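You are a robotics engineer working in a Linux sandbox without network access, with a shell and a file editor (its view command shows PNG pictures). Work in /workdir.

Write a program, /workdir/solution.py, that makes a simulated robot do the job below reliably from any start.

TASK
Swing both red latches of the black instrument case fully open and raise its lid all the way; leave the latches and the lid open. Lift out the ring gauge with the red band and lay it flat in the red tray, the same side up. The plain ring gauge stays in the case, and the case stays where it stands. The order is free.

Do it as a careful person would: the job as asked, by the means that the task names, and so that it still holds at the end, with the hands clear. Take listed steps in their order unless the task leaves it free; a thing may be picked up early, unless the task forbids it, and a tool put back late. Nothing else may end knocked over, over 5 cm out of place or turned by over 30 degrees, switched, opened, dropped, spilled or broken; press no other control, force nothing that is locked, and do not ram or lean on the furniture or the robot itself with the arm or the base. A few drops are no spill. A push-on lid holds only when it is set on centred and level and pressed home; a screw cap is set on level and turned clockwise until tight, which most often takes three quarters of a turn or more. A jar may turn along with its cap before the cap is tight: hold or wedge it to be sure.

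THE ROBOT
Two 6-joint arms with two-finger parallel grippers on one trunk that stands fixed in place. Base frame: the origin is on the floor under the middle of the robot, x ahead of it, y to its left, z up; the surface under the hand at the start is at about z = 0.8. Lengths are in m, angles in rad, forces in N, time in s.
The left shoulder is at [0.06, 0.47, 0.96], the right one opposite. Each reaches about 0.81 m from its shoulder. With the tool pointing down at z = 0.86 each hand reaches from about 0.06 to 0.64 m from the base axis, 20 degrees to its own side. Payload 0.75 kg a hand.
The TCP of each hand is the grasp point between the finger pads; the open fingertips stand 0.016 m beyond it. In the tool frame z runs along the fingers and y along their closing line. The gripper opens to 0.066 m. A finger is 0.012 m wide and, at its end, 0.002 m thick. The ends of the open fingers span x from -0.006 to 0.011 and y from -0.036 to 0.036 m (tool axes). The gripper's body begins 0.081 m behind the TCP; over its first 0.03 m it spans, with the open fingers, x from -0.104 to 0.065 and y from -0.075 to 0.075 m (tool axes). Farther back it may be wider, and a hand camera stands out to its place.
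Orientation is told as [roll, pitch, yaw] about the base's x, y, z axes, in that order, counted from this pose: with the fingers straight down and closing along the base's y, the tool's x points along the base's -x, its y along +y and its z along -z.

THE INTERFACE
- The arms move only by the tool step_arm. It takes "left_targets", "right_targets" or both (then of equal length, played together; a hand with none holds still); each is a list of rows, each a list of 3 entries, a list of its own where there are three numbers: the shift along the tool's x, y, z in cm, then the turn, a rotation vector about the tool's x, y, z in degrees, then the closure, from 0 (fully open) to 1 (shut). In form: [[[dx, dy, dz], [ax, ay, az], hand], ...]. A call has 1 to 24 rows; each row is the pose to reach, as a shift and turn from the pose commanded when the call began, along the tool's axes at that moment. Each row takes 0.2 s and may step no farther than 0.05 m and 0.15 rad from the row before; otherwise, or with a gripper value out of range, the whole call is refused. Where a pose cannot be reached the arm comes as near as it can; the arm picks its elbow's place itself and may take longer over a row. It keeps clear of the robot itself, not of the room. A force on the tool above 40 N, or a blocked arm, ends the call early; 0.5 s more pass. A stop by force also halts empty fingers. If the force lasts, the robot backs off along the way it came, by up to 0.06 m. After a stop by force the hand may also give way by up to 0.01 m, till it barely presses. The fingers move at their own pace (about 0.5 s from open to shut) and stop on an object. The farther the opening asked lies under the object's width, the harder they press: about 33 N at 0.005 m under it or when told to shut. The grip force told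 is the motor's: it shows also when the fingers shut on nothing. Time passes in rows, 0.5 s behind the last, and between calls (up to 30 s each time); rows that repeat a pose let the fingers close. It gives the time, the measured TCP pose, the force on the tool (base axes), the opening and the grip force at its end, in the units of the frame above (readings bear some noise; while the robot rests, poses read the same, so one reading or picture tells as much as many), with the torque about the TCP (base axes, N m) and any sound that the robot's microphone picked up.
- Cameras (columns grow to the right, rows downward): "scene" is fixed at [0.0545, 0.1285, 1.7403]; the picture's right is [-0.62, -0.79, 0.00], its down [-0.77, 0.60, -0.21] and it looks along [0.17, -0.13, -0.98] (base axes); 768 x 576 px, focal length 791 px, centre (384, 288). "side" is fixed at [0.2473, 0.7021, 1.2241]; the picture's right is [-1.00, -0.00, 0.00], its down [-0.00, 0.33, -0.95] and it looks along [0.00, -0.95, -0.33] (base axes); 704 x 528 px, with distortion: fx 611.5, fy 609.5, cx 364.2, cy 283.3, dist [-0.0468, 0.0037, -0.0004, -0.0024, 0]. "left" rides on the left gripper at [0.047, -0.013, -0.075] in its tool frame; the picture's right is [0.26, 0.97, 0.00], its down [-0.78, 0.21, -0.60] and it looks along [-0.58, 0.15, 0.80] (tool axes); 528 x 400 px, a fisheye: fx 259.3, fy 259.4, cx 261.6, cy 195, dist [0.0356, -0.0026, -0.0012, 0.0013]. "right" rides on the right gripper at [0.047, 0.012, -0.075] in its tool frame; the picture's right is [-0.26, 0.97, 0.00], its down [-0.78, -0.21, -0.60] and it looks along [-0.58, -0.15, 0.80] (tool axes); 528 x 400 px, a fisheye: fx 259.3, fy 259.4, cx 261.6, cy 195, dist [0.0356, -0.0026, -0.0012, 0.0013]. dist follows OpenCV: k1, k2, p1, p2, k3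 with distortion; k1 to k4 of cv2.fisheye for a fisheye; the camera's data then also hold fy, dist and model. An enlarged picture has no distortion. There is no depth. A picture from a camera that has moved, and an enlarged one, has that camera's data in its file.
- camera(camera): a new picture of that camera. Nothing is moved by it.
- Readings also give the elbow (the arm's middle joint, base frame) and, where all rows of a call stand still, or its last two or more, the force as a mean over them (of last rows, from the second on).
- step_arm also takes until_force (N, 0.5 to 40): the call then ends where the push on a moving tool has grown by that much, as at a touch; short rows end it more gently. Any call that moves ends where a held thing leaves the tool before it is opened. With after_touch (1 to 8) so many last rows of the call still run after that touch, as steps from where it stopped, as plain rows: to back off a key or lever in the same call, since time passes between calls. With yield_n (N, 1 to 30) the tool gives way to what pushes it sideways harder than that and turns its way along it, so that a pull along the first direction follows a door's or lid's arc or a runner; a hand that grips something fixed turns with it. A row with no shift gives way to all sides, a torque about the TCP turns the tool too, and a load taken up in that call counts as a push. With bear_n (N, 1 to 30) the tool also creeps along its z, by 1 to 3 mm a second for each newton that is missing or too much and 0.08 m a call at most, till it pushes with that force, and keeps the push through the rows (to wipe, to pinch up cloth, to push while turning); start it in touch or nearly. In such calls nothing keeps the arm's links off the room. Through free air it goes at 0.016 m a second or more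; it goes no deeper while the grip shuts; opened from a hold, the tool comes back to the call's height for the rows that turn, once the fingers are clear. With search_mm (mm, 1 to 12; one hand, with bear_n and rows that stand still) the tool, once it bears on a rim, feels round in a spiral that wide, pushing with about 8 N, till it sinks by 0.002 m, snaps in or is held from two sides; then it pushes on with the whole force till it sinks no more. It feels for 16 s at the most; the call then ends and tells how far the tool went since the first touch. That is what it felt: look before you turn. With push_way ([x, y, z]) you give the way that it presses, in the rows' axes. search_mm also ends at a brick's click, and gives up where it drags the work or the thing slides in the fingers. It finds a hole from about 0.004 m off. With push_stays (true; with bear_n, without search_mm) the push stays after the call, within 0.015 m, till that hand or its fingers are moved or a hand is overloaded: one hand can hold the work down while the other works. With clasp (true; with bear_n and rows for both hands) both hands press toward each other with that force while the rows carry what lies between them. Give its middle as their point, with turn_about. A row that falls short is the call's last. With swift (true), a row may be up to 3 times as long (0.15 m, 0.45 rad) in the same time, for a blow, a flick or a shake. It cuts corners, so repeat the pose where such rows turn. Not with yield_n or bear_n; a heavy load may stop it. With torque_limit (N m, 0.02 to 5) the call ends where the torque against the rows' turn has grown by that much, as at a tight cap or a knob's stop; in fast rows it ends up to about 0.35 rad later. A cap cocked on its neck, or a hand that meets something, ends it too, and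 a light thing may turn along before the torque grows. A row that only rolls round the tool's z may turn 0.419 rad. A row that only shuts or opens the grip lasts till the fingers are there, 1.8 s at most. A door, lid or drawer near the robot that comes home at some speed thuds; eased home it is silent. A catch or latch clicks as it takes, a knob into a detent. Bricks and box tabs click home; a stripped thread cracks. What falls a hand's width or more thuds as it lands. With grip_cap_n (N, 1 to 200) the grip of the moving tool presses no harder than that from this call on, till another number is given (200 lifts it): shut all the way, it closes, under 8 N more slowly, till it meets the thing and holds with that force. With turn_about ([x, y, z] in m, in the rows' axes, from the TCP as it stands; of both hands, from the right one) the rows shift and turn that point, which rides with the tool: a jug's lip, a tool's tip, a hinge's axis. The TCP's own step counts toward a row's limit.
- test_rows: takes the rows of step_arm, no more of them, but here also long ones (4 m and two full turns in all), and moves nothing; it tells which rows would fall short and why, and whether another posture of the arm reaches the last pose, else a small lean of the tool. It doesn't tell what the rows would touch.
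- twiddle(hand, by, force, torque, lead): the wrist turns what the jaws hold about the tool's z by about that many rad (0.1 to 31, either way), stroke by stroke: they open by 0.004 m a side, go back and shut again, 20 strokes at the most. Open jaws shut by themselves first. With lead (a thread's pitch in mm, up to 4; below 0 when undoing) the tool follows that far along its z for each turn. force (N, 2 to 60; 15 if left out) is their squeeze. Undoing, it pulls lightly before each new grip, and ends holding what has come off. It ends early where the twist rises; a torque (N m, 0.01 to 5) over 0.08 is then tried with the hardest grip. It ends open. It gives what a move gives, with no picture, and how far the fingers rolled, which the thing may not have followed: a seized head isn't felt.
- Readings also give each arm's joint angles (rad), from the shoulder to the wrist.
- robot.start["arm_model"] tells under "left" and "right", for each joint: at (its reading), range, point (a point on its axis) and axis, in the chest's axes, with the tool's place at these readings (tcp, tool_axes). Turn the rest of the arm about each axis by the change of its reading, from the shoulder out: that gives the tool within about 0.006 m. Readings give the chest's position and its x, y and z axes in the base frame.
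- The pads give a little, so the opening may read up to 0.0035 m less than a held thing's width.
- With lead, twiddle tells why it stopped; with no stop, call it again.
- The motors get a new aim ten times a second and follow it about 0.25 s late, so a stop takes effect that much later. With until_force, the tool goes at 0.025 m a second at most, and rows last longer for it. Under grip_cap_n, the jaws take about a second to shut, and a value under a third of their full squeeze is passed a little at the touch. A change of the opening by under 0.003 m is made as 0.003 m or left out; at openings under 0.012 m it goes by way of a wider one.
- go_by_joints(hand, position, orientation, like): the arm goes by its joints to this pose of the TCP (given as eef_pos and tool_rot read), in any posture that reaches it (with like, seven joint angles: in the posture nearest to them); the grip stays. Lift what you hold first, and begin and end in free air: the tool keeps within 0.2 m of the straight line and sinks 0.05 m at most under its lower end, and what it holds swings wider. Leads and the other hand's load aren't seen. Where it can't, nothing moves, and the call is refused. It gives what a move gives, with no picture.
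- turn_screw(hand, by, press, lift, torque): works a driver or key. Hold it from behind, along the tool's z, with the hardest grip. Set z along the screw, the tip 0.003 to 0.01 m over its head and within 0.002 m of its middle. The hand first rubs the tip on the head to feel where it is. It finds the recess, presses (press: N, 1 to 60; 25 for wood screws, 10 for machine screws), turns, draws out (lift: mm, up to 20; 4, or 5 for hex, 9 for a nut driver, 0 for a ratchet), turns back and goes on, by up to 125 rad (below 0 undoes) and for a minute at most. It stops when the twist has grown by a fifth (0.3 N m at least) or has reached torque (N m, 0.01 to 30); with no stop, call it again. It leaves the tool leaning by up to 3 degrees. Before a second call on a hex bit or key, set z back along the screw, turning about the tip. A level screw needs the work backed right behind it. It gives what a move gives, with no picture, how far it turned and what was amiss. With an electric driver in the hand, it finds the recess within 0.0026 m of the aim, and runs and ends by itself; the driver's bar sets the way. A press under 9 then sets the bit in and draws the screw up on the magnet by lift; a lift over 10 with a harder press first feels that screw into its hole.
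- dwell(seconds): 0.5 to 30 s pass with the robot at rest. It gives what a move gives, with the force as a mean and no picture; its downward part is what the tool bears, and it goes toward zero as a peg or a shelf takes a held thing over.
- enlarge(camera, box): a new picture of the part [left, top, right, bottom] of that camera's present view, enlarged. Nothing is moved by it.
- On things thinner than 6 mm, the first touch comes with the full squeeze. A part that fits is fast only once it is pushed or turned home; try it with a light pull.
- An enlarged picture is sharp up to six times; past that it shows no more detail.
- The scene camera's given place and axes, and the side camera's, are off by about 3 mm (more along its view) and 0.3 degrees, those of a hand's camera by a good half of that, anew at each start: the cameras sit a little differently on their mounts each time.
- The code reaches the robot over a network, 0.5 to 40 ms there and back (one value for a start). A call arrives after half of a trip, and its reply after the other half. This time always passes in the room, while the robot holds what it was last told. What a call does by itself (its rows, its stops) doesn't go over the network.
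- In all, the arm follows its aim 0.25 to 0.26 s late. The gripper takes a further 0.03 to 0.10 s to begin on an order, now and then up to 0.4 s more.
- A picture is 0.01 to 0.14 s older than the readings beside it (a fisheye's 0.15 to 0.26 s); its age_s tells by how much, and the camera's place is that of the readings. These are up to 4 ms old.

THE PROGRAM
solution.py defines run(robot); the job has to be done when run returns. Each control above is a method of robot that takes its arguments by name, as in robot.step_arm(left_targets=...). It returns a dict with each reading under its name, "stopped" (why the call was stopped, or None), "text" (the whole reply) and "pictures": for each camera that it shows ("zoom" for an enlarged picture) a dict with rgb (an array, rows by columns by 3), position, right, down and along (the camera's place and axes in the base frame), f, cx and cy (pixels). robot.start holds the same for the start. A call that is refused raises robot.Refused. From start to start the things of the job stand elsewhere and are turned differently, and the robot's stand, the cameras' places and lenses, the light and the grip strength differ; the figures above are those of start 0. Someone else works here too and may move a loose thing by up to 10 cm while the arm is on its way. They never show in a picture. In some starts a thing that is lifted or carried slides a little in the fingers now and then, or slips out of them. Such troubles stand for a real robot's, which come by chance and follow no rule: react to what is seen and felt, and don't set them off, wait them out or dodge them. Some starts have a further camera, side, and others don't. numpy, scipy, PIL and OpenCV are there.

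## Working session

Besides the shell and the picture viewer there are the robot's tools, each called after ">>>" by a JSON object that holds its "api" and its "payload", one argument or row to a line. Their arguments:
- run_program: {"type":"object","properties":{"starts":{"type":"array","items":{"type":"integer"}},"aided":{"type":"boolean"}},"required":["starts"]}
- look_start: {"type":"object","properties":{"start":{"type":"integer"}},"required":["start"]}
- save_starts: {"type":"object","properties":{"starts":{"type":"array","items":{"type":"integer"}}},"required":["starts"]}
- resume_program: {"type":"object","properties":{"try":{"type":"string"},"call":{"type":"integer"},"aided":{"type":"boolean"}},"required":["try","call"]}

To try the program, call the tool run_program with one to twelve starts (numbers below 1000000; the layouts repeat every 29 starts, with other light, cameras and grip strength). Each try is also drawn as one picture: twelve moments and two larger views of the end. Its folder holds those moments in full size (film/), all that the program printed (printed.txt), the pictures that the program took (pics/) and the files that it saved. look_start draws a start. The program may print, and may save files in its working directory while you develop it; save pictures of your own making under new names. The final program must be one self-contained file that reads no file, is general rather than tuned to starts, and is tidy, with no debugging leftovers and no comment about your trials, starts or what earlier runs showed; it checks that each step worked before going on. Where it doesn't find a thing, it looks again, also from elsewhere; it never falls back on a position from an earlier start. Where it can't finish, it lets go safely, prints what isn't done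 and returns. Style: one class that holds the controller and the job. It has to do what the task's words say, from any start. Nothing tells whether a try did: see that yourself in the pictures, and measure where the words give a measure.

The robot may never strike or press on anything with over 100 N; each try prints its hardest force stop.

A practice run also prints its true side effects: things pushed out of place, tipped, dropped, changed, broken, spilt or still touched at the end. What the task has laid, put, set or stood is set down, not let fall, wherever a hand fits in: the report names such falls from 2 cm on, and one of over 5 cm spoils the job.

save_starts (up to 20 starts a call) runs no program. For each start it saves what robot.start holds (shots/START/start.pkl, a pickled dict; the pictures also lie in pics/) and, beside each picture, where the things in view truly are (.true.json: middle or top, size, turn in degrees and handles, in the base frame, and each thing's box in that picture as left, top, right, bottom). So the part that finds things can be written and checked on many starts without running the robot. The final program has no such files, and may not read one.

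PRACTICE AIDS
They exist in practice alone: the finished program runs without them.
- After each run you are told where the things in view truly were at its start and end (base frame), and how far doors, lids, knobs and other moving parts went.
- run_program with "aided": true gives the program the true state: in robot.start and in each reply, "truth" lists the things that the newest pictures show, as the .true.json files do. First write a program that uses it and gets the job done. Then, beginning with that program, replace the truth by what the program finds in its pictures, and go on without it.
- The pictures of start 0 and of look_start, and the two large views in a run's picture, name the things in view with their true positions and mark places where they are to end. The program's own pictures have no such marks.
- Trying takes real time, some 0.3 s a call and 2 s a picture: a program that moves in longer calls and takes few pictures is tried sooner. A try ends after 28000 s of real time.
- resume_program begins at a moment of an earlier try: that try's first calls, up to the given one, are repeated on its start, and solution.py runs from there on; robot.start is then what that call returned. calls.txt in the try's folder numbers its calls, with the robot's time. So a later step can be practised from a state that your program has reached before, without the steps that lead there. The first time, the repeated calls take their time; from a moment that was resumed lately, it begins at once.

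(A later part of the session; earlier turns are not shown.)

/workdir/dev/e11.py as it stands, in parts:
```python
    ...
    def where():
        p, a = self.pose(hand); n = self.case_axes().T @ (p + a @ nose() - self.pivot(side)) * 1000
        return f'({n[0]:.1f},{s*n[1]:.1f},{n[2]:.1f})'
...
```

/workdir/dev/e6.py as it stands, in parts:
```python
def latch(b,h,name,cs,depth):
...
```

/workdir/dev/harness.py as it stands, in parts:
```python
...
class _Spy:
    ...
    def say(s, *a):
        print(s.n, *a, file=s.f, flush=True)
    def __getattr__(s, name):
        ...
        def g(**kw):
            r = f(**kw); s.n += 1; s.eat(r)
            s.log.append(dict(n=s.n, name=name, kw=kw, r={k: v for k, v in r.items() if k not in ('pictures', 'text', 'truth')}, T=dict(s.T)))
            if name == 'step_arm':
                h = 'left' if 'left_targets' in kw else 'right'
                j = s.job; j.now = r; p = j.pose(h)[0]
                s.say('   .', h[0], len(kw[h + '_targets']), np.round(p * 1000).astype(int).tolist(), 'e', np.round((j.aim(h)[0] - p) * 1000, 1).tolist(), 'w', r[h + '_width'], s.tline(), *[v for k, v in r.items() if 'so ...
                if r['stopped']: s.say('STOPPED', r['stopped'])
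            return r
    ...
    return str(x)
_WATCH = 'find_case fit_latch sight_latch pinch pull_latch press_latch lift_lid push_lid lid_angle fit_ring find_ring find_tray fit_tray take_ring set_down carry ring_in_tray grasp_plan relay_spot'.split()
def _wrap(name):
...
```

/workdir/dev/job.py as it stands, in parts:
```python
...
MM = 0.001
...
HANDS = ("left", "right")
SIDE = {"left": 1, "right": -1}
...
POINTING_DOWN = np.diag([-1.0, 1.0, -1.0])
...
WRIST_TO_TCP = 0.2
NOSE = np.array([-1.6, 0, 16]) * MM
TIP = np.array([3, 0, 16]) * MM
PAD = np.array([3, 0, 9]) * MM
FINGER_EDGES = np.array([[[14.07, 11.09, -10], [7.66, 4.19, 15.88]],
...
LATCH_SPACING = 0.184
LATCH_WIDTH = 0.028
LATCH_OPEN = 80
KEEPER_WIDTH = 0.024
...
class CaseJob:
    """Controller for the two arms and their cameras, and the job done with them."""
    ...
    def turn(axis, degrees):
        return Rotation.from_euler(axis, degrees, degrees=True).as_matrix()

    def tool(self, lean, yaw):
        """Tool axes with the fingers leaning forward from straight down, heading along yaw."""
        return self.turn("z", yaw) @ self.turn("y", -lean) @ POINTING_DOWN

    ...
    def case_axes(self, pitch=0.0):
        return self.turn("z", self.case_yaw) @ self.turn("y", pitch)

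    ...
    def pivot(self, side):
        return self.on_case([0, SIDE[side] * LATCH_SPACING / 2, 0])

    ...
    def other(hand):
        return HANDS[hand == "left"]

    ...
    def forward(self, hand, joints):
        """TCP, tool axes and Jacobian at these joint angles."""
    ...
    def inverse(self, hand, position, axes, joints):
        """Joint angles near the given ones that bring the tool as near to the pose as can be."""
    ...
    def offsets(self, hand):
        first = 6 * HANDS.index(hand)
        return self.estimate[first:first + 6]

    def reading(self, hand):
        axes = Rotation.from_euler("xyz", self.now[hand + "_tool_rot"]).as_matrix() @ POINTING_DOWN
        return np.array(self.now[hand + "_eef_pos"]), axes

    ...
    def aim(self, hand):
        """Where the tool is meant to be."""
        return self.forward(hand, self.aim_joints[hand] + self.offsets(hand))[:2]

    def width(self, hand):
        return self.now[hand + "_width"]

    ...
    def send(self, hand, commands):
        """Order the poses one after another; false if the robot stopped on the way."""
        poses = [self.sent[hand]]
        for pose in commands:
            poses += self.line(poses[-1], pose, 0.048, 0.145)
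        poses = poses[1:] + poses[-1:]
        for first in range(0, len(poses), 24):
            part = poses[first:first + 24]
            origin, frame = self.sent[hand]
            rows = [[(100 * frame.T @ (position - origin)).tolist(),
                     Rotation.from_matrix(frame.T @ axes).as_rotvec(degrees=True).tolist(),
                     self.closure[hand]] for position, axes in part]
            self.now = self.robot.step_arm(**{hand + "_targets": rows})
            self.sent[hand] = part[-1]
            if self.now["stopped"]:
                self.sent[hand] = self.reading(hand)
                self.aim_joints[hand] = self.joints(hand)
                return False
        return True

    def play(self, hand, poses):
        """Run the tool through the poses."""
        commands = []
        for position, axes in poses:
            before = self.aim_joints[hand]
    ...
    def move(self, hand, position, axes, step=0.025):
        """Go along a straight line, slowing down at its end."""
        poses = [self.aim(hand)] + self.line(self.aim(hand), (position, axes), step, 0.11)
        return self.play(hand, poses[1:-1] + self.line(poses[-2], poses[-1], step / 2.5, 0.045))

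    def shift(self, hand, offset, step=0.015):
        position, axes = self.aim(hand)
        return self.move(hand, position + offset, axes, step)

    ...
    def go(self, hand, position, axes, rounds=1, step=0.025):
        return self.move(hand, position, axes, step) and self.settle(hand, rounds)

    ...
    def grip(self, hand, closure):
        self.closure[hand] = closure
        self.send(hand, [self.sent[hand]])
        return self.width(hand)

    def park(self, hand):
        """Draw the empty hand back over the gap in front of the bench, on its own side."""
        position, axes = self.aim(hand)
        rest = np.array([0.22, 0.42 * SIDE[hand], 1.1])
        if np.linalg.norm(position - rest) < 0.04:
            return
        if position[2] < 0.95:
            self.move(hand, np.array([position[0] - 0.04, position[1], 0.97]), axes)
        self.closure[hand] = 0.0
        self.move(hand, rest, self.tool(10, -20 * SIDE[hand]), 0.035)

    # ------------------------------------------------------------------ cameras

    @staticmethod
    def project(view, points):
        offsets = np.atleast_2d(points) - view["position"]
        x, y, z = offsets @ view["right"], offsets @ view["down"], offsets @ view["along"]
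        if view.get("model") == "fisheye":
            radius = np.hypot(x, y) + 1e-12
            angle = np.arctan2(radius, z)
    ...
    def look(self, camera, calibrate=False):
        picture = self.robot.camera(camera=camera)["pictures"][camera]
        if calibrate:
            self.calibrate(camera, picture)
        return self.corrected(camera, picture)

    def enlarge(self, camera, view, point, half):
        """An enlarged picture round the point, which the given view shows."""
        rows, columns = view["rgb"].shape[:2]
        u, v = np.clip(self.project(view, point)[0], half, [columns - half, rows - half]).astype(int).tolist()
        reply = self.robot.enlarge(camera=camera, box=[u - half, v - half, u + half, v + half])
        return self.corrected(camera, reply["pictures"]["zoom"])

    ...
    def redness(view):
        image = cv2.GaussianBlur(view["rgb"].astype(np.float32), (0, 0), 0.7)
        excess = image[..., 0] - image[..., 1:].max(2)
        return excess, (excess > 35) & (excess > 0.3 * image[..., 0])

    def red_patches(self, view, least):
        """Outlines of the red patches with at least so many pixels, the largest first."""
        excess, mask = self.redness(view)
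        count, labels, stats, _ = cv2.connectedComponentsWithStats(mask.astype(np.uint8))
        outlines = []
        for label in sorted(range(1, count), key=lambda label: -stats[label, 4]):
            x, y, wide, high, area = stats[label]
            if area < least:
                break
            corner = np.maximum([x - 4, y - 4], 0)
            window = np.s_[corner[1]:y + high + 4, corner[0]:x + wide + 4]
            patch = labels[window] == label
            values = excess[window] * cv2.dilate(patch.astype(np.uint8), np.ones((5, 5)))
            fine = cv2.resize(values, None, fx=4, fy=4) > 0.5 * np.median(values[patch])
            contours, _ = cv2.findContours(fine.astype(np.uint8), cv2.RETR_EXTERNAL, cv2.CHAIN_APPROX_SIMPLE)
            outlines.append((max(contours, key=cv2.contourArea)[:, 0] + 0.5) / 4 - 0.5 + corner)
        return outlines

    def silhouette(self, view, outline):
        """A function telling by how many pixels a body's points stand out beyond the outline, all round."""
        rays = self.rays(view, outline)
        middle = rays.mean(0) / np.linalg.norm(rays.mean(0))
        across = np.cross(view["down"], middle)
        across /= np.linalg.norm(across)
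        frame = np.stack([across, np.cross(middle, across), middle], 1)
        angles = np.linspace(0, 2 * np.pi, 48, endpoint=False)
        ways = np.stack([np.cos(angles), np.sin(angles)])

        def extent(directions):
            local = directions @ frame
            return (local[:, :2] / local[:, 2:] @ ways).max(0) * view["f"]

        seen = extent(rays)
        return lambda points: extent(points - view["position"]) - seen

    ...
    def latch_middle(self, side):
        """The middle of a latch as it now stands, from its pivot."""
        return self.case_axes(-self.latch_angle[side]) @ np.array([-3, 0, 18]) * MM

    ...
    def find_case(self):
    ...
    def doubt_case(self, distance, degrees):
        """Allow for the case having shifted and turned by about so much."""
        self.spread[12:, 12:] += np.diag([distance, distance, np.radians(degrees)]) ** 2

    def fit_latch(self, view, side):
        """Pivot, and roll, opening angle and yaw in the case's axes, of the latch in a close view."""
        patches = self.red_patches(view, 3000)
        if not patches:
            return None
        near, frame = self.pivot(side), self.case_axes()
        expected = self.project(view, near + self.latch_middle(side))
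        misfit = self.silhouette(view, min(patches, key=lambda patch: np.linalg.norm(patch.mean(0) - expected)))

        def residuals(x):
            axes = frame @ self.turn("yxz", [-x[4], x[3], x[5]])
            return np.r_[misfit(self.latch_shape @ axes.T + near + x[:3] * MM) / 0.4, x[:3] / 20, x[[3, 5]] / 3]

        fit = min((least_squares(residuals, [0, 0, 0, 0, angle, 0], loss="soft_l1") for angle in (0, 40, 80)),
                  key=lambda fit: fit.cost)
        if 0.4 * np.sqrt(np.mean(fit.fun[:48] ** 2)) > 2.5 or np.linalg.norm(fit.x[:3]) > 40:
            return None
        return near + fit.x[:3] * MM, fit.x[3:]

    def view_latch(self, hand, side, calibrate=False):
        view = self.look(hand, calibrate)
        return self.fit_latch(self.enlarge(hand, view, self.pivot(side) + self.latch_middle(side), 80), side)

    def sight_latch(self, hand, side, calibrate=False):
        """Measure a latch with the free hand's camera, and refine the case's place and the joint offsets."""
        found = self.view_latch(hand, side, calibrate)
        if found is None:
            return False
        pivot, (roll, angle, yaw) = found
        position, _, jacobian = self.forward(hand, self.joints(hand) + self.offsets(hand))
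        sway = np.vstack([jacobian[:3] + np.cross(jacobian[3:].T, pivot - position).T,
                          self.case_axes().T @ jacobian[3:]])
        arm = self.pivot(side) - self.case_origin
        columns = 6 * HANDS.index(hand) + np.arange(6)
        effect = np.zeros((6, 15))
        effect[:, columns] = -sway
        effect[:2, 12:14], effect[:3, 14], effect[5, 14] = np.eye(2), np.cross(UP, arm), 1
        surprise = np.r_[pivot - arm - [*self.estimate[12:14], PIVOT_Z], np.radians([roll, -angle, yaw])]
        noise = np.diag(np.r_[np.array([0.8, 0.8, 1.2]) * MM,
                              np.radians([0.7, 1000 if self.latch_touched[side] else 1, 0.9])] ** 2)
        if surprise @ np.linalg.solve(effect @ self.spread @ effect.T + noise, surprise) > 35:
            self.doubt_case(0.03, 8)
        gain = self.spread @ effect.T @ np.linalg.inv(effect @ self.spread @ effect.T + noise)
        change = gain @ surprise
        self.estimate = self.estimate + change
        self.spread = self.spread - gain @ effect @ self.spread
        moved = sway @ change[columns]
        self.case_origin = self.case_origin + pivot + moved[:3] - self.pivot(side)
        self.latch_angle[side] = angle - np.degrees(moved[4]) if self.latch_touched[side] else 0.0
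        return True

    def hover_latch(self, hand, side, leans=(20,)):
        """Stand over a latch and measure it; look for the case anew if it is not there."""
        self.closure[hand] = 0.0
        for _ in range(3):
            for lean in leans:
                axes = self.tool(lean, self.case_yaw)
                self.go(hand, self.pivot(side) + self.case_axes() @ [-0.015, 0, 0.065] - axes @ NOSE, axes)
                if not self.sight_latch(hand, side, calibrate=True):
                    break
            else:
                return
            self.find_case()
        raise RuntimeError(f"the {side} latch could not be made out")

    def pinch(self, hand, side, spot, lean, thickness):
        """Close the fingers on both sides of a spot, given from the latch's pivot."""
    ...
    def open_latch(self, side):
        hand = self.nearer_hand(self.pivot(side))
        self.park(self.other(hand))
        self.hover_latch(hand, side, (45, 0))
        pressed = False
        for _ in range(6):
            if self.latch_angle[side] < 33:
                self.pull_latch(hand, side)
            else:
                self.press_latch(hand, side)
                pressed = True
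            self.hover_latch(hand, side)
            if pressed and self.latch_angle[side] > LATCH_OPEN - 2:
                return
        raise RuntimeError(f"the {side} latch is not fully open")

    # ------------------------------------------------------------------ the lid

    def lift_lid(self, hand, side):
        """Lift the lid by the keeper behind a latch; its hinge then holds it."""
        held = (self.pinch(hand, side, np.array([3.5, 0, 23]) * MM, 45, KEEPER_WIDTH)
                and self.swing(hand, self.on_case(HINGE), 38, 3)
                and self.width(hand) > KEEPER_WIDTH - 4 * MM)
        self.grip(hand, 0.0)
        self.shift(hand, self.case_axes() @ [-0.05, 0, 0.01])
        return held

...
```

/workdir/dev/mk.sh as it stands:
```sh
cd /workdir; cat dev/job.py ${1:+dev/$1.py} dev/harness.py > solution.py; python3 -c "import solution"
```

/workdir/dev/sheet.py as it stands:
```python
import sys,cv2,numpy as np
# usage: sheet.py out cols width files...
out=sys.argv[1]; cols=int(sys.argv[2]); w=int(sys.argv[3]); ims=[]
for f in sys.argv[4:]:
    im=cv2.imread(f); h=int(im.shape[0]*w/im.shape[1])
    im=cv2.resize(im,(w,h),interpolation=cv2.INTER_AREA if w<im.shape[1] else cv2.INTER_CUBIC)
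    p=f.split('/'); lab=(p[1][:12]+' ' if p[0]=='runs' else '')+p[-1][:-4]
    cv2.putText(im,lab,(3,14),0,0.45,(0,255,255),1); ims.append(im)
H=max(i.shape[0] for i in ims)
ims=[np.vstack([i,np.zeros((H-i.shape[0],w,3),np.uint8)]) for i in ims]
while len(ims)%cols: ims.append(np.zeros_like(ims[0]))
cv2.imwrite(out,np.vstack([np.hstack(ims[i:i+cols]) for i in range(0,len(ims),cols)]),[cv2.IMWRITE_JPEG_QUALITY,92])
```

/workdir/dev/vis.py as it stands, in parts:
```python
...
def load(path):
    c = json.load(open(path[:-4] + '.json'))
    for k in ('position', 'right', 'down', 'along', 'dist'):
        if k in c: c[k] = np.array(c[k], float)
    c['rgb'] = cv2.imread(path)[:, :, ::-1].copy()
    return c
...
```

View /tmp/s.png

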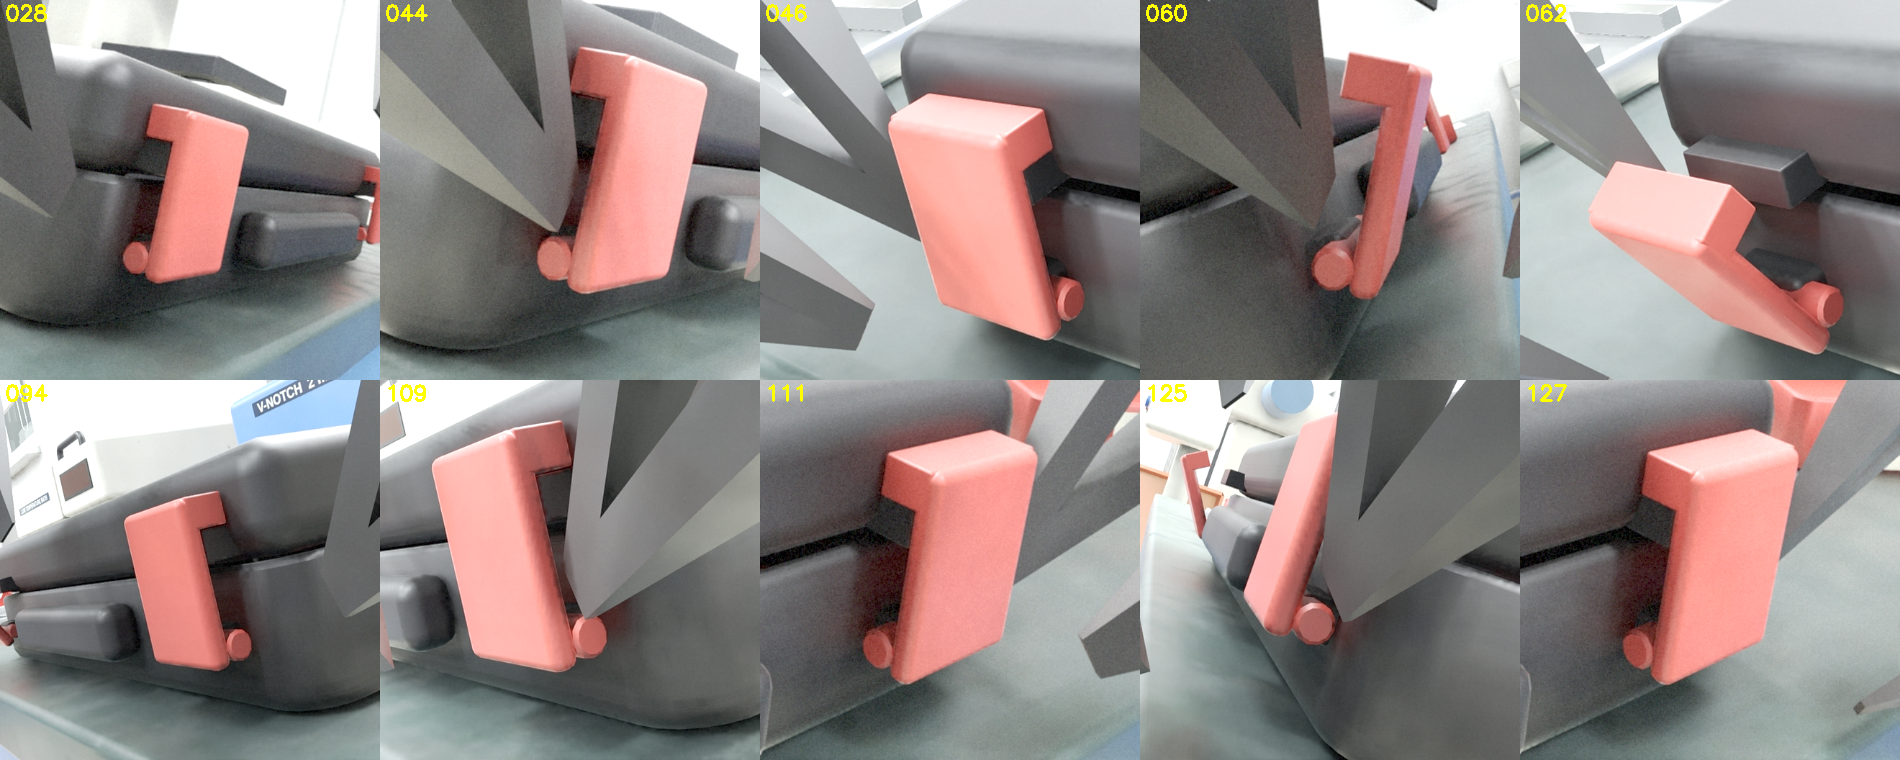

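```bash
cd /workdir; cat > dev/t_post.py <<'E'
import pickle,sys,numpy as np
sys.path.insert(0,'dev')
from job import *
class R: pass
r=R(); r.start=pickle.load(open('shots/0/start.pkl','rb'))
j=CaseJob(r)
def solve(pos,ax,sign):
    best=None
    for j4 in (0,-1.3,1.3):
        q=np.array([np.arctan2(pos[1]+.47,pos[0]-.06),0.3,2,j4,0.5*sign,-j4])
        for _ in range(5): q=j.inverse('right',pos,ax,q)
        p,a,_=j.forward('right',q)
        c=np.linalg.norm(p-pos)*1000+np.linalg.norm(a-ax)*50+abs(q[3])*.01
        if best is None or c<best[0]: best=c,q
    return best
for x in (.296,.346,.396,.454):
  for y in (-.307,-.25,-.19,-.13,-.07,0,.07,.125):
    out=[]
    for lean,head in ((55,70),(48,70),(61,70),(55,58),(55,78)):
        ax=j.tool(lean,head); nose=NOSE+[0,-.015,0]; c=np.array([x,y-.01,.834])
        s=min(solve(c-ax@nose,ax,1),solve(c-ax@nose,ax,-1),key=lambda s:s[0]); q=s[1]
        out.append(f'{q[3]:5.2f},{q[4]:5.2f}'+(f',{q[5]:5.2f} e{q[2]:.1f}' if (lean,head)==(55,70) else '')+('!' if s[0]>.5 else ' '))
    print(x,f'{y:6.3f}',' | '.join(out))
E
python3 dev/t_post.py
```

```text
0.296 -0.307 -1.43,-0.91, 0.26 e2.8  | -1.52,-0.76  | -1.40,-1.05  | -1.03,-0.88  |  1.50, 0.95 
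0.296 -0.250 -1.09,-0.84, 0.24 e2.8  | -1.21,-0.65  | -1.04,-1.01  | -0.61,-0.81  | -1.35,-0.87 
0.296 -0.190 -0.79,-0.75, 0.24 e2.7  | -0.93,-0.54  | -0.74,-0.94  | -0.30,-0.71  | -1.09,-0.78 
0.296 -0.130 -0.58,-0.65, 0.24 e2.5  | -0.74,-0.43  | -0.52,-0.84  | -0.06,-0.61  | -0.90,-0.69 
0.296 -0.070 -0.44,-0.54, 0.22 e2.4  | -0.61,-0.33  | -0.37,-0.73  |  0.13,-0.51  | -0.78,-0.58 
0.296  0.000 -0.31,-0.40, 0.20 e2.2  | -0.55,-0.20  | -0.24,-0.59  |  0.37,-0.40  | -0.72,-0.45 
0.296  0.070 -0.21,-0.26, 0.16 e1.9  | -0.81,-0.06  | -0.14,-0.44  |  0.72,-0.30  | -0.76,-0.32 
0.296  0.125 -0.09,-0.13, 0.08 e1.7  |  0.14, 0.08  | -0.04,-0.31  |  1.18,-0.24  | -0.97,-0.21 
0.346 -0.307 -1.50,-0.90, 0.38 e2.6  |  1.54, 0.76  | -1.44,-1.02  | -1.13,-0.83  |  1.45, 0.96 
0.346 -0.250 -1.24,-0.82, 0.38 e2.6  | -1.38,-0.66  | -1.17,-0.96  | -0.81,-0.75  | -1.47,-0.87 
0.346 -0.190 -1.00,-0.72, 0.38 e2.5  | -1.18,-0.55  | -0.92,-0.89  | -0.54,-0.66  | -1.27,-0.78 
0.346 -0.130 -0.82,-0.62, 0.38 e2.4  | -1.04,-0.44  | -0.73,-0.79  | -0.32,-0.56  | -1.12,-0.68 
0.346 -0.070 -0.70,-0.52, 0.39 e2.3  | -0.98,-0.34  | -0.59,-0.69  | -0.13,-0.46  | -1.02,-0.58 
0.346  0.000 -0.62,-0.38, 0.43 e2.0  | -1.06,-0.22  | -0.47,-0.55  |  0.11,-0.34  | -0.99,-0.46 
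0.346  0.070 -0.63,-0.24, 0.52 e1.8  |  1.46, 0.12  | -0.40,-0.40  |  0.49,-0.22  | -1.10,-0.34 
0.346  0.125 -0.89,-0.12, 0.82 e1.5  |  0.55, 0.16  | -0.39,-0.27  |  1.17,-0.15  | -1.38,-0.25 
0.396 -0.307  1.57, 0.89,-2.63 e2.4  |  1.45, 0.77  | -1.50,-1.01  | -1.23,-0.80  |  1.39, 0.97 
0.396 -0.250 -1.37,-0.80, 0.51 e2.4  | -1.53,-0.67  | -1.28,-0.93  | -0.98,-0.71  | -1.58,-0.88 
0.396 -0.190 -1.19,-0.71, 0.52 e2.4  | -1.39,-0.57  | -1.08,-0.85  | -0.75,-0.62  | -1.43,-0.79 
0.396 -0.130 -1.04,-0.61, 0.54 e2.3  | -1.30,-0.46  | -0.92,-0.76  | -0.56,-0.52  | -1.31,-0.69 
0.396 -0.070 -0.95,-0.51, 0.58 e2.1  | -1.30,-0.37  | -0.80,-0.66  | -0.39,-0.41  | -1.24,-0.60 
0.396  0.000 -0.93,-0.38, 0.68 e1.9  | -1.47,-0.26  | -0.71,-0.52  | -0.20,-0.28  | -1.25,-0.48 
0.396  0.070 -1.08,-0.25, 0.91 e1.7  |  1.14, 0.21  | -0.70,-0.38  |  0.14,-0.14  | -1.41,-0.38 
0.396  0.125 -1.57,-0.17, 1.45 e1.4  |  0.61, 0.26  | -0.81,-0.25  |  1.47,-0.07  |  1.44, 0.32 
0.454 -0.307  1.49, 0.89,-2.48 e2.2  |  1.34, 0.79  | -1.57,-1.00  | -1.35,-0.77  |  1.32, 0.99 
0.454 -0.250 -1.51,-0.80, 0.67 e2.2  | -1.69,-0.70  | -1.40,-0.91  | -1.16,-0.68  |  1.45, 0.90 
0.454 -0.190 -1.38,-0.71, 0.70 e2.2  |  1.54, 0.60  | -1.25,-0.83  | -0.99,-0.58  | -1.58,-0.81 
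0.454 -0.130 -1.28,-0.61, 0.74 e2.1  |  1.58, 0.50  | -1.12,-0.73  | -0.84,-0.48  | -1.51,-0.72 
0.454 -0.070 -1.24,-0.51, 0.82 e1.9  |  1.53, 0.42  | -1.03,-0.63  | -0.73,-0.37  | -1.47,-0.63 
0.454  0.000 -1.29,-0.40, 0.98 e1.7  |  1.32, 0.34  | -1.00,-0.51  | -0.67,-0.24  | -1.52,-0.53 
0.454  0.070 -1.55,-0.30, 1.33 e1.5  |  0.93, 0.33  | -1.08,-0.37  | -0.89,-0.08  |  1.44, 0.45 
0.454  0.125  1.14, 0.27,-1.30 e1.2  |  0.59, 0.39  | -1.34,-0.27  |  0.17, 0.08  |  1.16, 0.43 
```

```bash
cd /workdir; python3 - <<'E'
import cv2,numpy as np
P='runs/012_start11/pics/'
ims=[];ex=[]
for f in ('049','059','067','114'):
    im=cv2.imread(P+f+'_zoom.png'); b=cv2.GaussianBlur(im.astype(np.float32),(0,0),.7)
    e=b[...,2]-b[...,:2].max(2)
    ims.append(cv2.resize(im,(400,400))); ex.append(cv2.resize(cv2.applyColorMap(np.clip(e*2+40,0,255).astype(np.uint8),cv2.COLORMAP_JET),(400,400)))
cv2.imwrite('/tmp/s.png',np.vstack([np.hstack(ims),np.hstack(ex)]))
E
```

```text
(no output)
```

View /tmp/s.png

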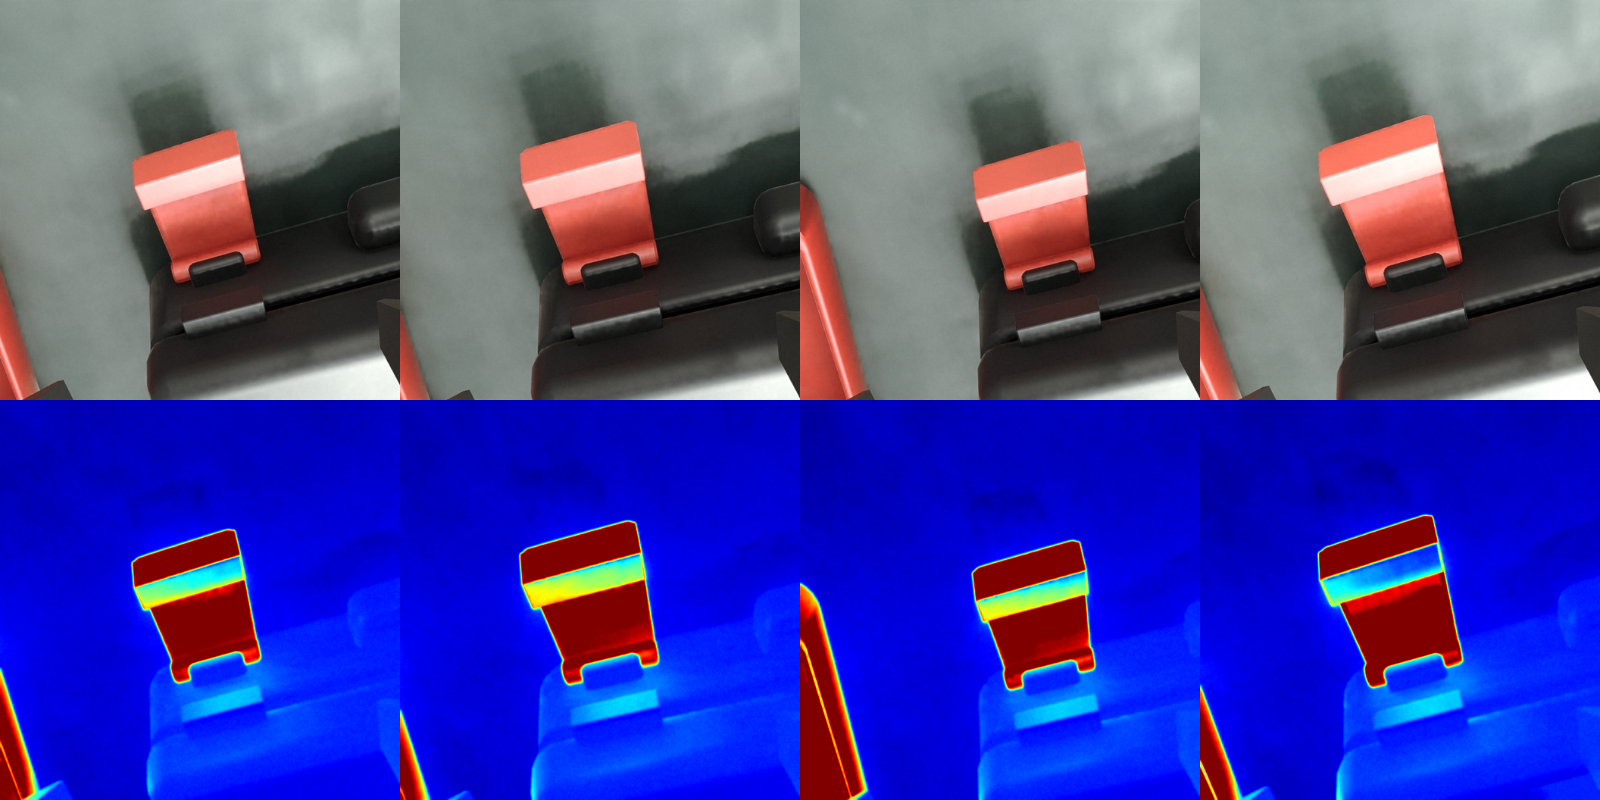

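```bash
cd /workdir; python3 dev/sheet.py /tmp/s.png 3 600 shots/8/pics/000_scene.png shots/11/pics/000_scene.png shots/14/pics/000_scene.png shots/8/pics/000_right.png shots/11/pics/000_right.png shots/25/pics/000_scene.png; python3 - <<'E'
import json,glob
for s in range(29):
    T={}
    for f in glob.glob(f'shots/{s}/pics/*.true.json'):
        d=json.load(open(f)); d=d if isinstance(d,list) else list(d.values())[0] if len(d)==1 else d.get('things',d)
        for t in d: T[t['name']]=t
    if s in (0,): print({k:(v.get('centre') or v.get('middle'),v.get('size')) for k,v in T.items() if 'proj' in k or 'tray' in k})
    if s in (0,8,9,11,14,17,25,27): print(s,[(k[10:],v.get('centre')) for k,v in T.items() if 'proj' in k],T['scrap tray']['centre'])
E
```

```text
{'scrap tray': ([0.379, -0.199, 0.812], [0.14, 0.11, 0.025]), 'projector lamp switch': ([0.485, -0.2, 0.86], None), 'projector focus dial': ([0.485, -0.28, 0.86], None), 'steel specimen tray': ([0.39, 0.45, 0.808], [0.2, 0.14, 0.016])}
0 [('lamp switch', [0.485, -0.2, 0.86]), ('focus dial', [0.485, -0.28, 0.86])] [0.379, -0.199, 0.812]
8 [] [0.456, -0.002, 0.812]
9 [] [0.504, -0.205, 0.812]
11 [('lamp switch', [0.585, -0.2, 0.86]), ('focus dial', [0.585, -0.28, 0.86])] [0.446, -0.217, 0.812]
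14 [] [0.499, -0.161, 0.812]
17 [('lamp switch', [0.535, -0.15, 0.86]), ('focus dial', [0.535, -0.23, 0.86])] [0.382, -0.079, 0.812]
25 [('lamp switch', [0.485, -0.25, 0.86]), ('focus dial', [0.485, -0.33, 0.86])] [0.376, -0.315, 0.812]
27 [('lamp switch', [0.585, -0.25, 0.86]), ('focus dial', [0.585, -0.33, 0.86])] [0.503, -0.334, 0.812]
```

View /tmp/s.png

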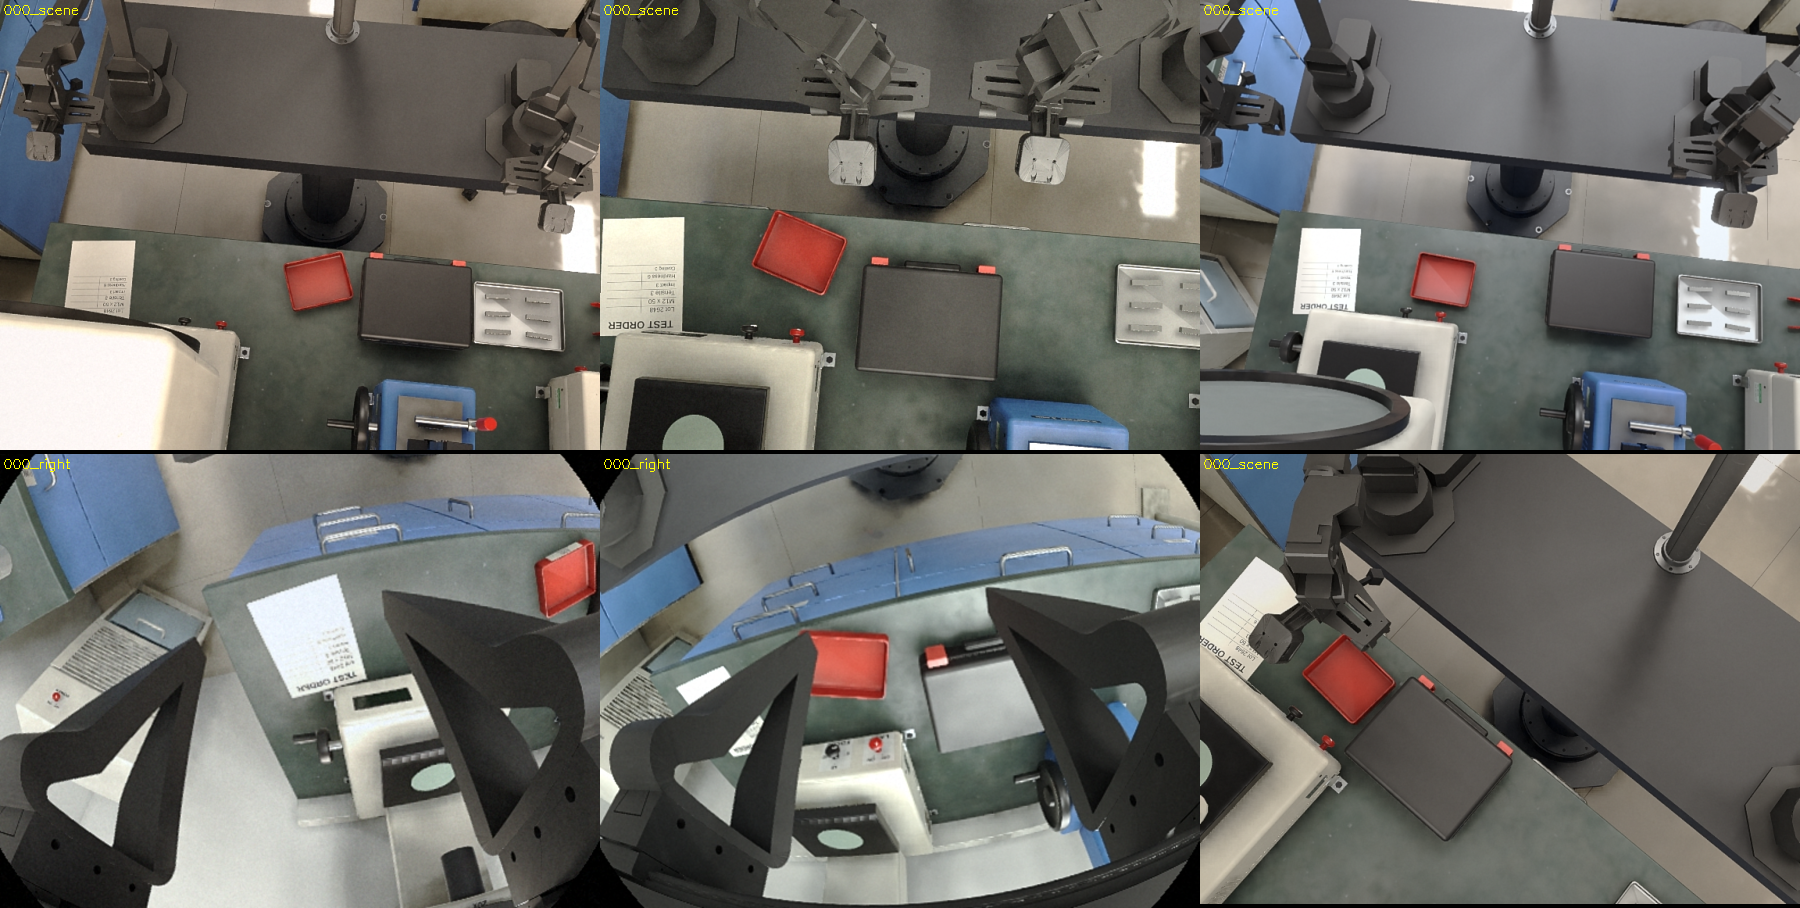

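```bash
cd /workdir; cp dev/job.py dev/old/job_v2.py; python3 - <<'E'
import re
s=open('dev/job.py').read()
def rep(a,b,c=1):
    global s
    assert s.count(a)>=1,a
    s=s.replace(a,b) if c==0 else s.replace(a,b,c)
def cut(a,b,new):
    global s
    i=s.index(a); j=s.index(b,i); s=s[:i]+new+s[j:]
rep("""NOSE = np.array([-1.6, 0, 16]) * MM
TIP = np.array([3, 0, 16]) * MM
""","""OPENING = 0.066
NOSE = np.array([-1.6, 0, 16]) * MM
HEEL = np.array([7.7, 0, 16]) * MM
""")
rep("LATCH_WIDTH = 0.028\n","")
cut("    def park(self, hand):","    # ------------------------------------------------------------------ cameras",'''    def change_posture(self, hand, position, axes, wrist):
        """Go by the joints to a pose, with the three wrist joints near the given angles."""
        joints = np.r_[self.aim_joints[hand][:3], wrist]
        for _ in range(4):
            joints = self.inverse(hand, position, axes, joints)
        self.aim_joints[hand] = joints - self.offsets(hand)
        self.sent[hand] = position, axes = self.forward(hand, self.aim_joints[hand])[:2]
        self.now = self.robot.go_by_joints(
            hand=hand, position=position.tolist(), like=np.insert(self.aim_joints[hand], 2, 0).tolist(),
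            orientation=Rotation.from_matrix(axes @ POINTING_DOWN).as_euler("xyz").tolist())
        if self.now["stopped"]:
            self.resume(hand)
            raise RuntimeError(f"the {hand} arm was stopped on its way")

    def wrist_bent_up(self, hand):
        return self.aim_joints[hand][4] < 0

    def sideways_stand(self, hand):
        """A pose in free air from which the hand can reach sideways with its wrist bent up."""
        return np.array([0.29, 0.14 * SIDE[hand], 1.0]), self.tool(75, -70 * SIDE[hand])

    def park(self, hand):
        """Draw the empty hand back over the gap in front of the bench, on its own side."""
        position, axes = self.aim(hand)
        rest = np.array([0.22, 0.42 * SIDE[hand], 1.1]), self.tool(10, -20 * SIDE[hand])
        if np.linalg.norm(position - rest[0]) < 0.04:
            return
        self.closure[hand] = 0.0
        if self.wrist_bent_up(hand):
            stand, axes = self.sideways_stand(hand)
            self.move(hand, np.r_[position[:2], 0.96], axes)
            self.move(hand, stand, axes, 0.035)
            self.change_posture(hand, *rest, [0, 1.5, 0])
            return
        if position[2] < 0.95:
            self.move(hand, np.array([position[0] - 0.04, position[1], 0.97]), axes)
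        self.move(hand, *rest, 0.035)

''')
rep('''            if self.now["stopped"]:
                self.sent[hand] = self.reading(hand)
                self.aim_joints[hand] = self.joints(hand)
                return False
        return True
''','''            if self.now["stopped"]:
                self.resume(hand)
                return False
        return True

    def resume(self, hand):
        """After a stop, go on from where the hand is."""
        self.sent[hand] = self.reading(hand)
        self.aim_joints[hand] = self.joints(hand)
''')
cut("    def red_patches(self","    def silhouette(",'''    def red_patches(self, view, least, glare=0):
        """Outlines of the red patches with at least so many pixels; glare is bridged over that width."""
        excess, mask = self.redness(view)
        if glare:
            near = cv2.distanceTransform((~mask).astype(np.uint8), cv2.DIST_L2, 3) < glare
            pale = near & (view["rgb"][..., 0] > 232) & (excess > 4)
            mask |= cv2.morphologyEx(pale.astype(np.uint8), cv2.MORPH_OPEN, np.ones((3, 3))) > 0
            excess = np.where(pale & mask, 150, excess)
        count, labels, stats, _ = cv2.connectedComponentsWithStats(mask.astype(np.uint8))
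        outlines = []
        for label in np.flatnonzero(stats[1:, 4] >= least) + 1:
            x, y, wide, high, _ = stats[label]
            corner = np.maximum([x - 4, y - 4], 0)
            window = np.s_[corner[1]:y + high + 4, corner[0]:x + wide + 4]
            patch = labels[window] == label
            values = excess[window] * cv2.dilate(patch.astype(np.uint8), np.ones((5, 5)))
            fine = cv2.resize(values, None, fx=4, fy=4) > 0.45 * np.median(values[patch])
            contours, _ = cv2.findContours(fine.astype(np.uint8), cv2.RETR_EXTERNAL, cv2.CHAIN_APPROX_SIMPLE)
            outline = np.vstack([contour for contour in contours if cv2.contourArea(contour) >= min(
                2 * least, max(map(cv2.contourArea, contours)))])
            outlines.append((outline[:, 0] + 0.5) / 4 - 0.5 + corner)
        return outlines

''')
rep("patches = self.red_patches(view, 3000)","patches = self.red_patches(view, 3000, glare=25)")
rep('''        fit = min((least_squares(residuals, [0, 0, 0, 0, angle, 0], loss="soft_l1") for angle in (0, 40, 80)),
                  key=lambda fit: fit.cost)''','''        angles = (0, 40, 80) if self.latch_touched[side] else (0,)
        fit = min((least_squares(residuals, [0, 0, 0, 0, angle, 0], loss="soft_l1", x_scale=1,
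                                 bounds=([-60, -60, -60, -20, -12, -30], [60, 60, 60, 20, 95, 30]))
                   for angle in angles), key=lambda fit: fit.cost)''')
cut("    def view_latch(","        if found is None:",'''    def sight_latch(self, hand, side, calibrate=False):
        """Measure a latch with the hand's camera, and refine the case's place and the joint offsets."""
        view = self.enlarge(hand, self.look(hand, calibrate), self.pivot(side) + self.latch_middle(side), 80)
        found = self.fit_latch(view, side)
''')
cut("    def hover_latch(","    # ------------------------------------------------------------------ the lid",'''    def beside(self, side, spot, point=NOSE, twist=0):
        """A pose of that side's hand, reaching along the case's front from its end.

        It brings a point of the finger next to the case to a spot given in mm from the latch's
        pivot, with y toward the case's end; twist rolls the finger's upper edge off the case.
        """
        sign = SIDE[side]
        axes = self.tool(55, self.case_yaw - 70 * sign) @ self.turn("z", sign * twist)
        finger = point + [0, sign * OPENING * (1 - self.closure[side]) / 2, 0]
        return self.pivot(side) + self.case_axes() @ (np.multiply(spot, [1, sign, 1]) * MM) - axes @ finger, axes

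    def watch_latch(self, side):
        """Bring that side's hand beside the latch and measure it from above and from its own level."""
        self.closure[side] = 0.0
        arriving = not self.wrist_bent_up(side)
        if arriving:
            self.park(self.other(side))
            self.park(side)
            stand, axes = self.sideways_stand(side)
            self.change_posture(side, stand, axes, [-1, -0.7, 0.7])
            self.look(side, calibrate=True)
            self.move(side, self.beside(side, [0, 45, 130])[0], axes, 0.035)
        self.go(side, *self.beside(side, [0, 45, 60]), 0)
        return self.sight_latch(side, side, arriving)

    def pry_latch(self, side, height):
        """Slide a fingertip into the slot behind the latch and twist it there, as one would a coin."""
        if not (self.go(side, *self.beside(side, [-2, 36, height]), 1, 0.015) and self.sight_latch(side, side)):
            return
        self.closure[side] = 0.72
        if self.go(side, *self.beside(side, [0, 23, height]), 3, 0.01):
            self.latch_touched[side] = True
            slide = [self.beside(side, [1, y, height]) for y in np.linspace(20, 6, 6)]
            twist = [self.beside(side, [min(angle / 8 - 0.8, 3.5), 11, height - 7.6], HEEL, angle)
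                     for angle in range(0, 55, 4)]
            if self.play(side, slide):
                self.play(side, twist)
            self.doubt_case(0.002, 0.7)
        self.shift(side, self.case_axes() @ [-0.002, 0.026 * SIDE[side], 0.004], 0.01)

    def sweep_latch(self, side):
        """Take the loose latch down to its stop with a fingertip on its inner face."""
        self.closure[side] = 0.4
        if self.go(side, *self.beside(side, [-2, 28, 16]), 2, 0.015):
            self.play(side, [self.beside(side, spot) for spot in (
                [-2, 20, 16], [-2, 13, 15], [-2, 7, 15], [-2, 6, 15], [-5, 6, 14], [-8, 6, 13], [-11, 6, 12],
                [-14, 6, 11], [-16, 6, 9], [-18, 5, 7], [-19, 4, 4], [-19, 3, 1])])
            self.doubt_case(0.002, 0.7)
        self.shift(side, self.case_axes() @ [0, 0.026 * SIDE[side], 0.016], 0.012)

    def open_latch(self, side):
        heights = itertools.cycle((15, 17, 13))
        swept = False
        for _ in range(9):
            if not self.watch_latch(side):
                self.find_case()
            elif self.latch_angle[side] < 7:
                self.pry_latch(side, next(heights))
            elif self.latch_angle[side] < LATCH_OPEN - 2.5 or not swept:
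                self.sweep_latch(side)
                swept = True
            else:
                return
        raise RuntimeError(f"the {side} latch is not fully open")

''')
rep('''    def lift_lid(self, hand, side):
        """Lift the lid by the keeper behind a latch; its hinge then holds it."""
        held = (self.pinch(hand, side, np.array([3.5, 0, 23]) * MM, 45, KEEPER_WIDTH)
''','''    def pinch_keeper(self, hand):
        """Close the fingers on both sides of the keeper, the lid's lug behind that hand's latch."""
        for spot, lean, closure in (([-15, 0, 65], 10, 0), ([-15, 0, 65], 45, 0), ([-5, 0, 37], 45, 0.25)):
            self.closure[hand] = closure
            axes = self.tool(lean, self.case_yaw)
            self.go(hand, self.pivot(hand) + self.case_axes() @ spot * MM - axes @ NOSE, axes)
            if not self.sight_latch(hand, hand, calibrate=not closure):
                return False
        reached = self.go(hand, self.pivot(hand) + self.case_axes() @ [3.5, 0, 23] * MM - axes @ NOSE, axes, 3, 0.015)
        self.doubt_case(0.004, 1.5)
        return reached and abs(self.grip(hand, 1.0) - KEEPER_WIDTH) < 4 * MM

    def lift_lid(self, hand):
        """Lift the lid by its keeper; its hinge then holds it."""
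        held = (self.pinch_keeper(hand)
''')
rep("""        self.park(self.other(hand))
        if self.lift_lid(hand, hand):""","""        self.park(self.other(hand))
        self.park(hand)
        if self.lift_lid(hand):""")
open('dev/job.py','w').write(s)
h=open('dev/harness.py').read()
h=h.replace("pinch pull_latch press_latch","pinch_keeper pry_latch sweep_latch").replace("if name == 'step_arm':\n                h = 'left' if 'left_targets' in kw else 'right'","if name == 'go_by_joints': s.say('joints', kw['hand'], np.round(kw['like'], 2).tolist(), r[kw['hand'] + '_joint angles'], r['stopped'])\n            if name == 'step_arm':\n                h = 'left' if 'left_targets' in kw else 'right'")
open('dev/harness.py','w').write(h)
E
cat > dev/t_path.py <<'E'
import pickle,sys,numpy as np
sys.path.insert(0,'dev')
from job import *
class R: pass
r=R(); r.start=pickle.load(open('shots/0/start.pkl','rb'))
j=CaseJob(r)
tr=[]
def send(hand,cmds): return True
j.send=send
op=j.play
def play(hand,poses):
    for p in poses:
        b=j.aim_joints[hand].copy(); op(hand,[p]); tr.append((j.aim_joints[hand].copy(),np.linalg.norm(j.aim(hand)[0]-p[0]),abs(j.aim_joints[hand]-b).max()))
    return True
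j.play=play; j.settle=lambda *a:True; j.look=lambda *a,**k:None; j.sight_latch=lambda *a:True
def gbj(**k):
    if first: print(k['hand'],np.round(k['like'],2))
    return r.start
r.go_by_joints=gbj; first=True
for cx,cy in ((.39,.112),(.49,.215),(.44,.169),(.39,-.101),(.49,-.091),(.548,.02),(.39,.02)):
  for side in HANDS:
    j.case_origin=np.array([cx-.094,cy,.819]); j.park(side); tr.clear()
    j.watch_latch(side); j.pry_latch(side,15); j.watch_latch(side); j.sweep_latch(side); j.watch_latch(side); j.park(side)
    q=np.array([t[0] for t in tr]); print(cx,cy,side,q.min(0).round(2),q.max(0).round(2),round(max(t[1] for t in tr)*1000,1),round(max(t[2] for t in tr),2))
  first=False
E
python3 dev/t_path.py
```

```text
left [ 0.74 -0.16  0.    2.52 -0.81 -0.67  0.55]
left [ 0.29 -0.74  0.    2.06  0.01  1.65 -0.06]
0.39 0.112 left [ 0.28 -0.74  0.91 -1.19 -1.03 -0.7 ] [1.05 0.34 2.85 0.01 1.9  1.02] 0.0 0.35
right [ 0.74 -0.16  0.    2.53 -0.81 -0.67  0.55]
right [ 0.29 -0.74  0.    2.06  0.01  1.65 -0.06]
0.39 0.112 right [ 0.74 -0.16  2.06 -0.81 -0.67 -0.71] [ 1.17  0.49  2.53 -0.11 -0.29  0.55] 0.0 0.19
0.49 0.215 left [-0.27 -0.18  2.42 -1.79 -1.31 -0.42] [ 0.74  0.33  2.61 -0.81 -0.67  0.7 ] 0.0 0.16
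0.49 0.215 right [ 0.74 -0.16  1.39 -1.63 -0.67  0.17] [ 1.07  0.8   2.53 -0.51 -0.14  1.51] 0.0 0.5
0.44 0.169 left [-0.1  -0.2   2.52 -1.59 -1.22 -0.56] [ 0.74  0.25  2.7  -0.81 -0.67  0.65] 0.0 0.19
0.44 0.169 right [ 0.74 -0.16  1.74 -0.81 -0.67 -0.43] [ 1.12  0.64  2.53 -0.33 -0.19  0.66] 0.0 0.21
0.39 -0.101 left [ 0.74 -0.16  2.1  -0.81 -0.67 -0.7 ] [ 1.16  0.47  2.52 -0.12 -0.31  0.55] 0.0 0.18
0.39 -0.101 right [ 0.35 -0.25  2.53 -1.13 -1.   -0.7 ] [ 0.74  0.23  2.84 -0.61 -0.65  0.55] 0.0 0.16
0.49 -0.091 left [ 0.74 -0.16  1.89 -1.08 -0.69 -0.28] [ 0.91  0.56  2.52 -0.68 -0.36  0.83] 0.0 0.15
0.49 -0.091 right [ 0.24 -0.16  2.33 -1.39 -1.03 -0.41] [ 0.74  0.36  2.54 -0.81 -0.67  0.73] 0.0 0.13
0.548 0.02 left [ 0.42 -0.16  2.   -1.42 -0.89 -0.18] [ 0.74  0.51  2.52 -0.81 -0.57  0.91] 0.0 0.12
0.548 0.02 right [ 0.53 -0.16  1.91 -1.38 -0.81 -0.14] [ 0.74  0.55  2.53 -0.81 -0.5   0.95] 0.0 0.12
0.39 0.02 left [ 0.74 -0.16  2.48 -0.81 -0.83 -0.69] [ 0.96  0.31  2.69 -0.36 -0.5   0.55] 0.0 0.13
0.39 0.02 right [ 0.74 -0.16  2.37 -0.81 -0.78 -0.69] [ 1.04  0.35  2.59 -0.27 -0.44  0.55] 0.0 0.19
```

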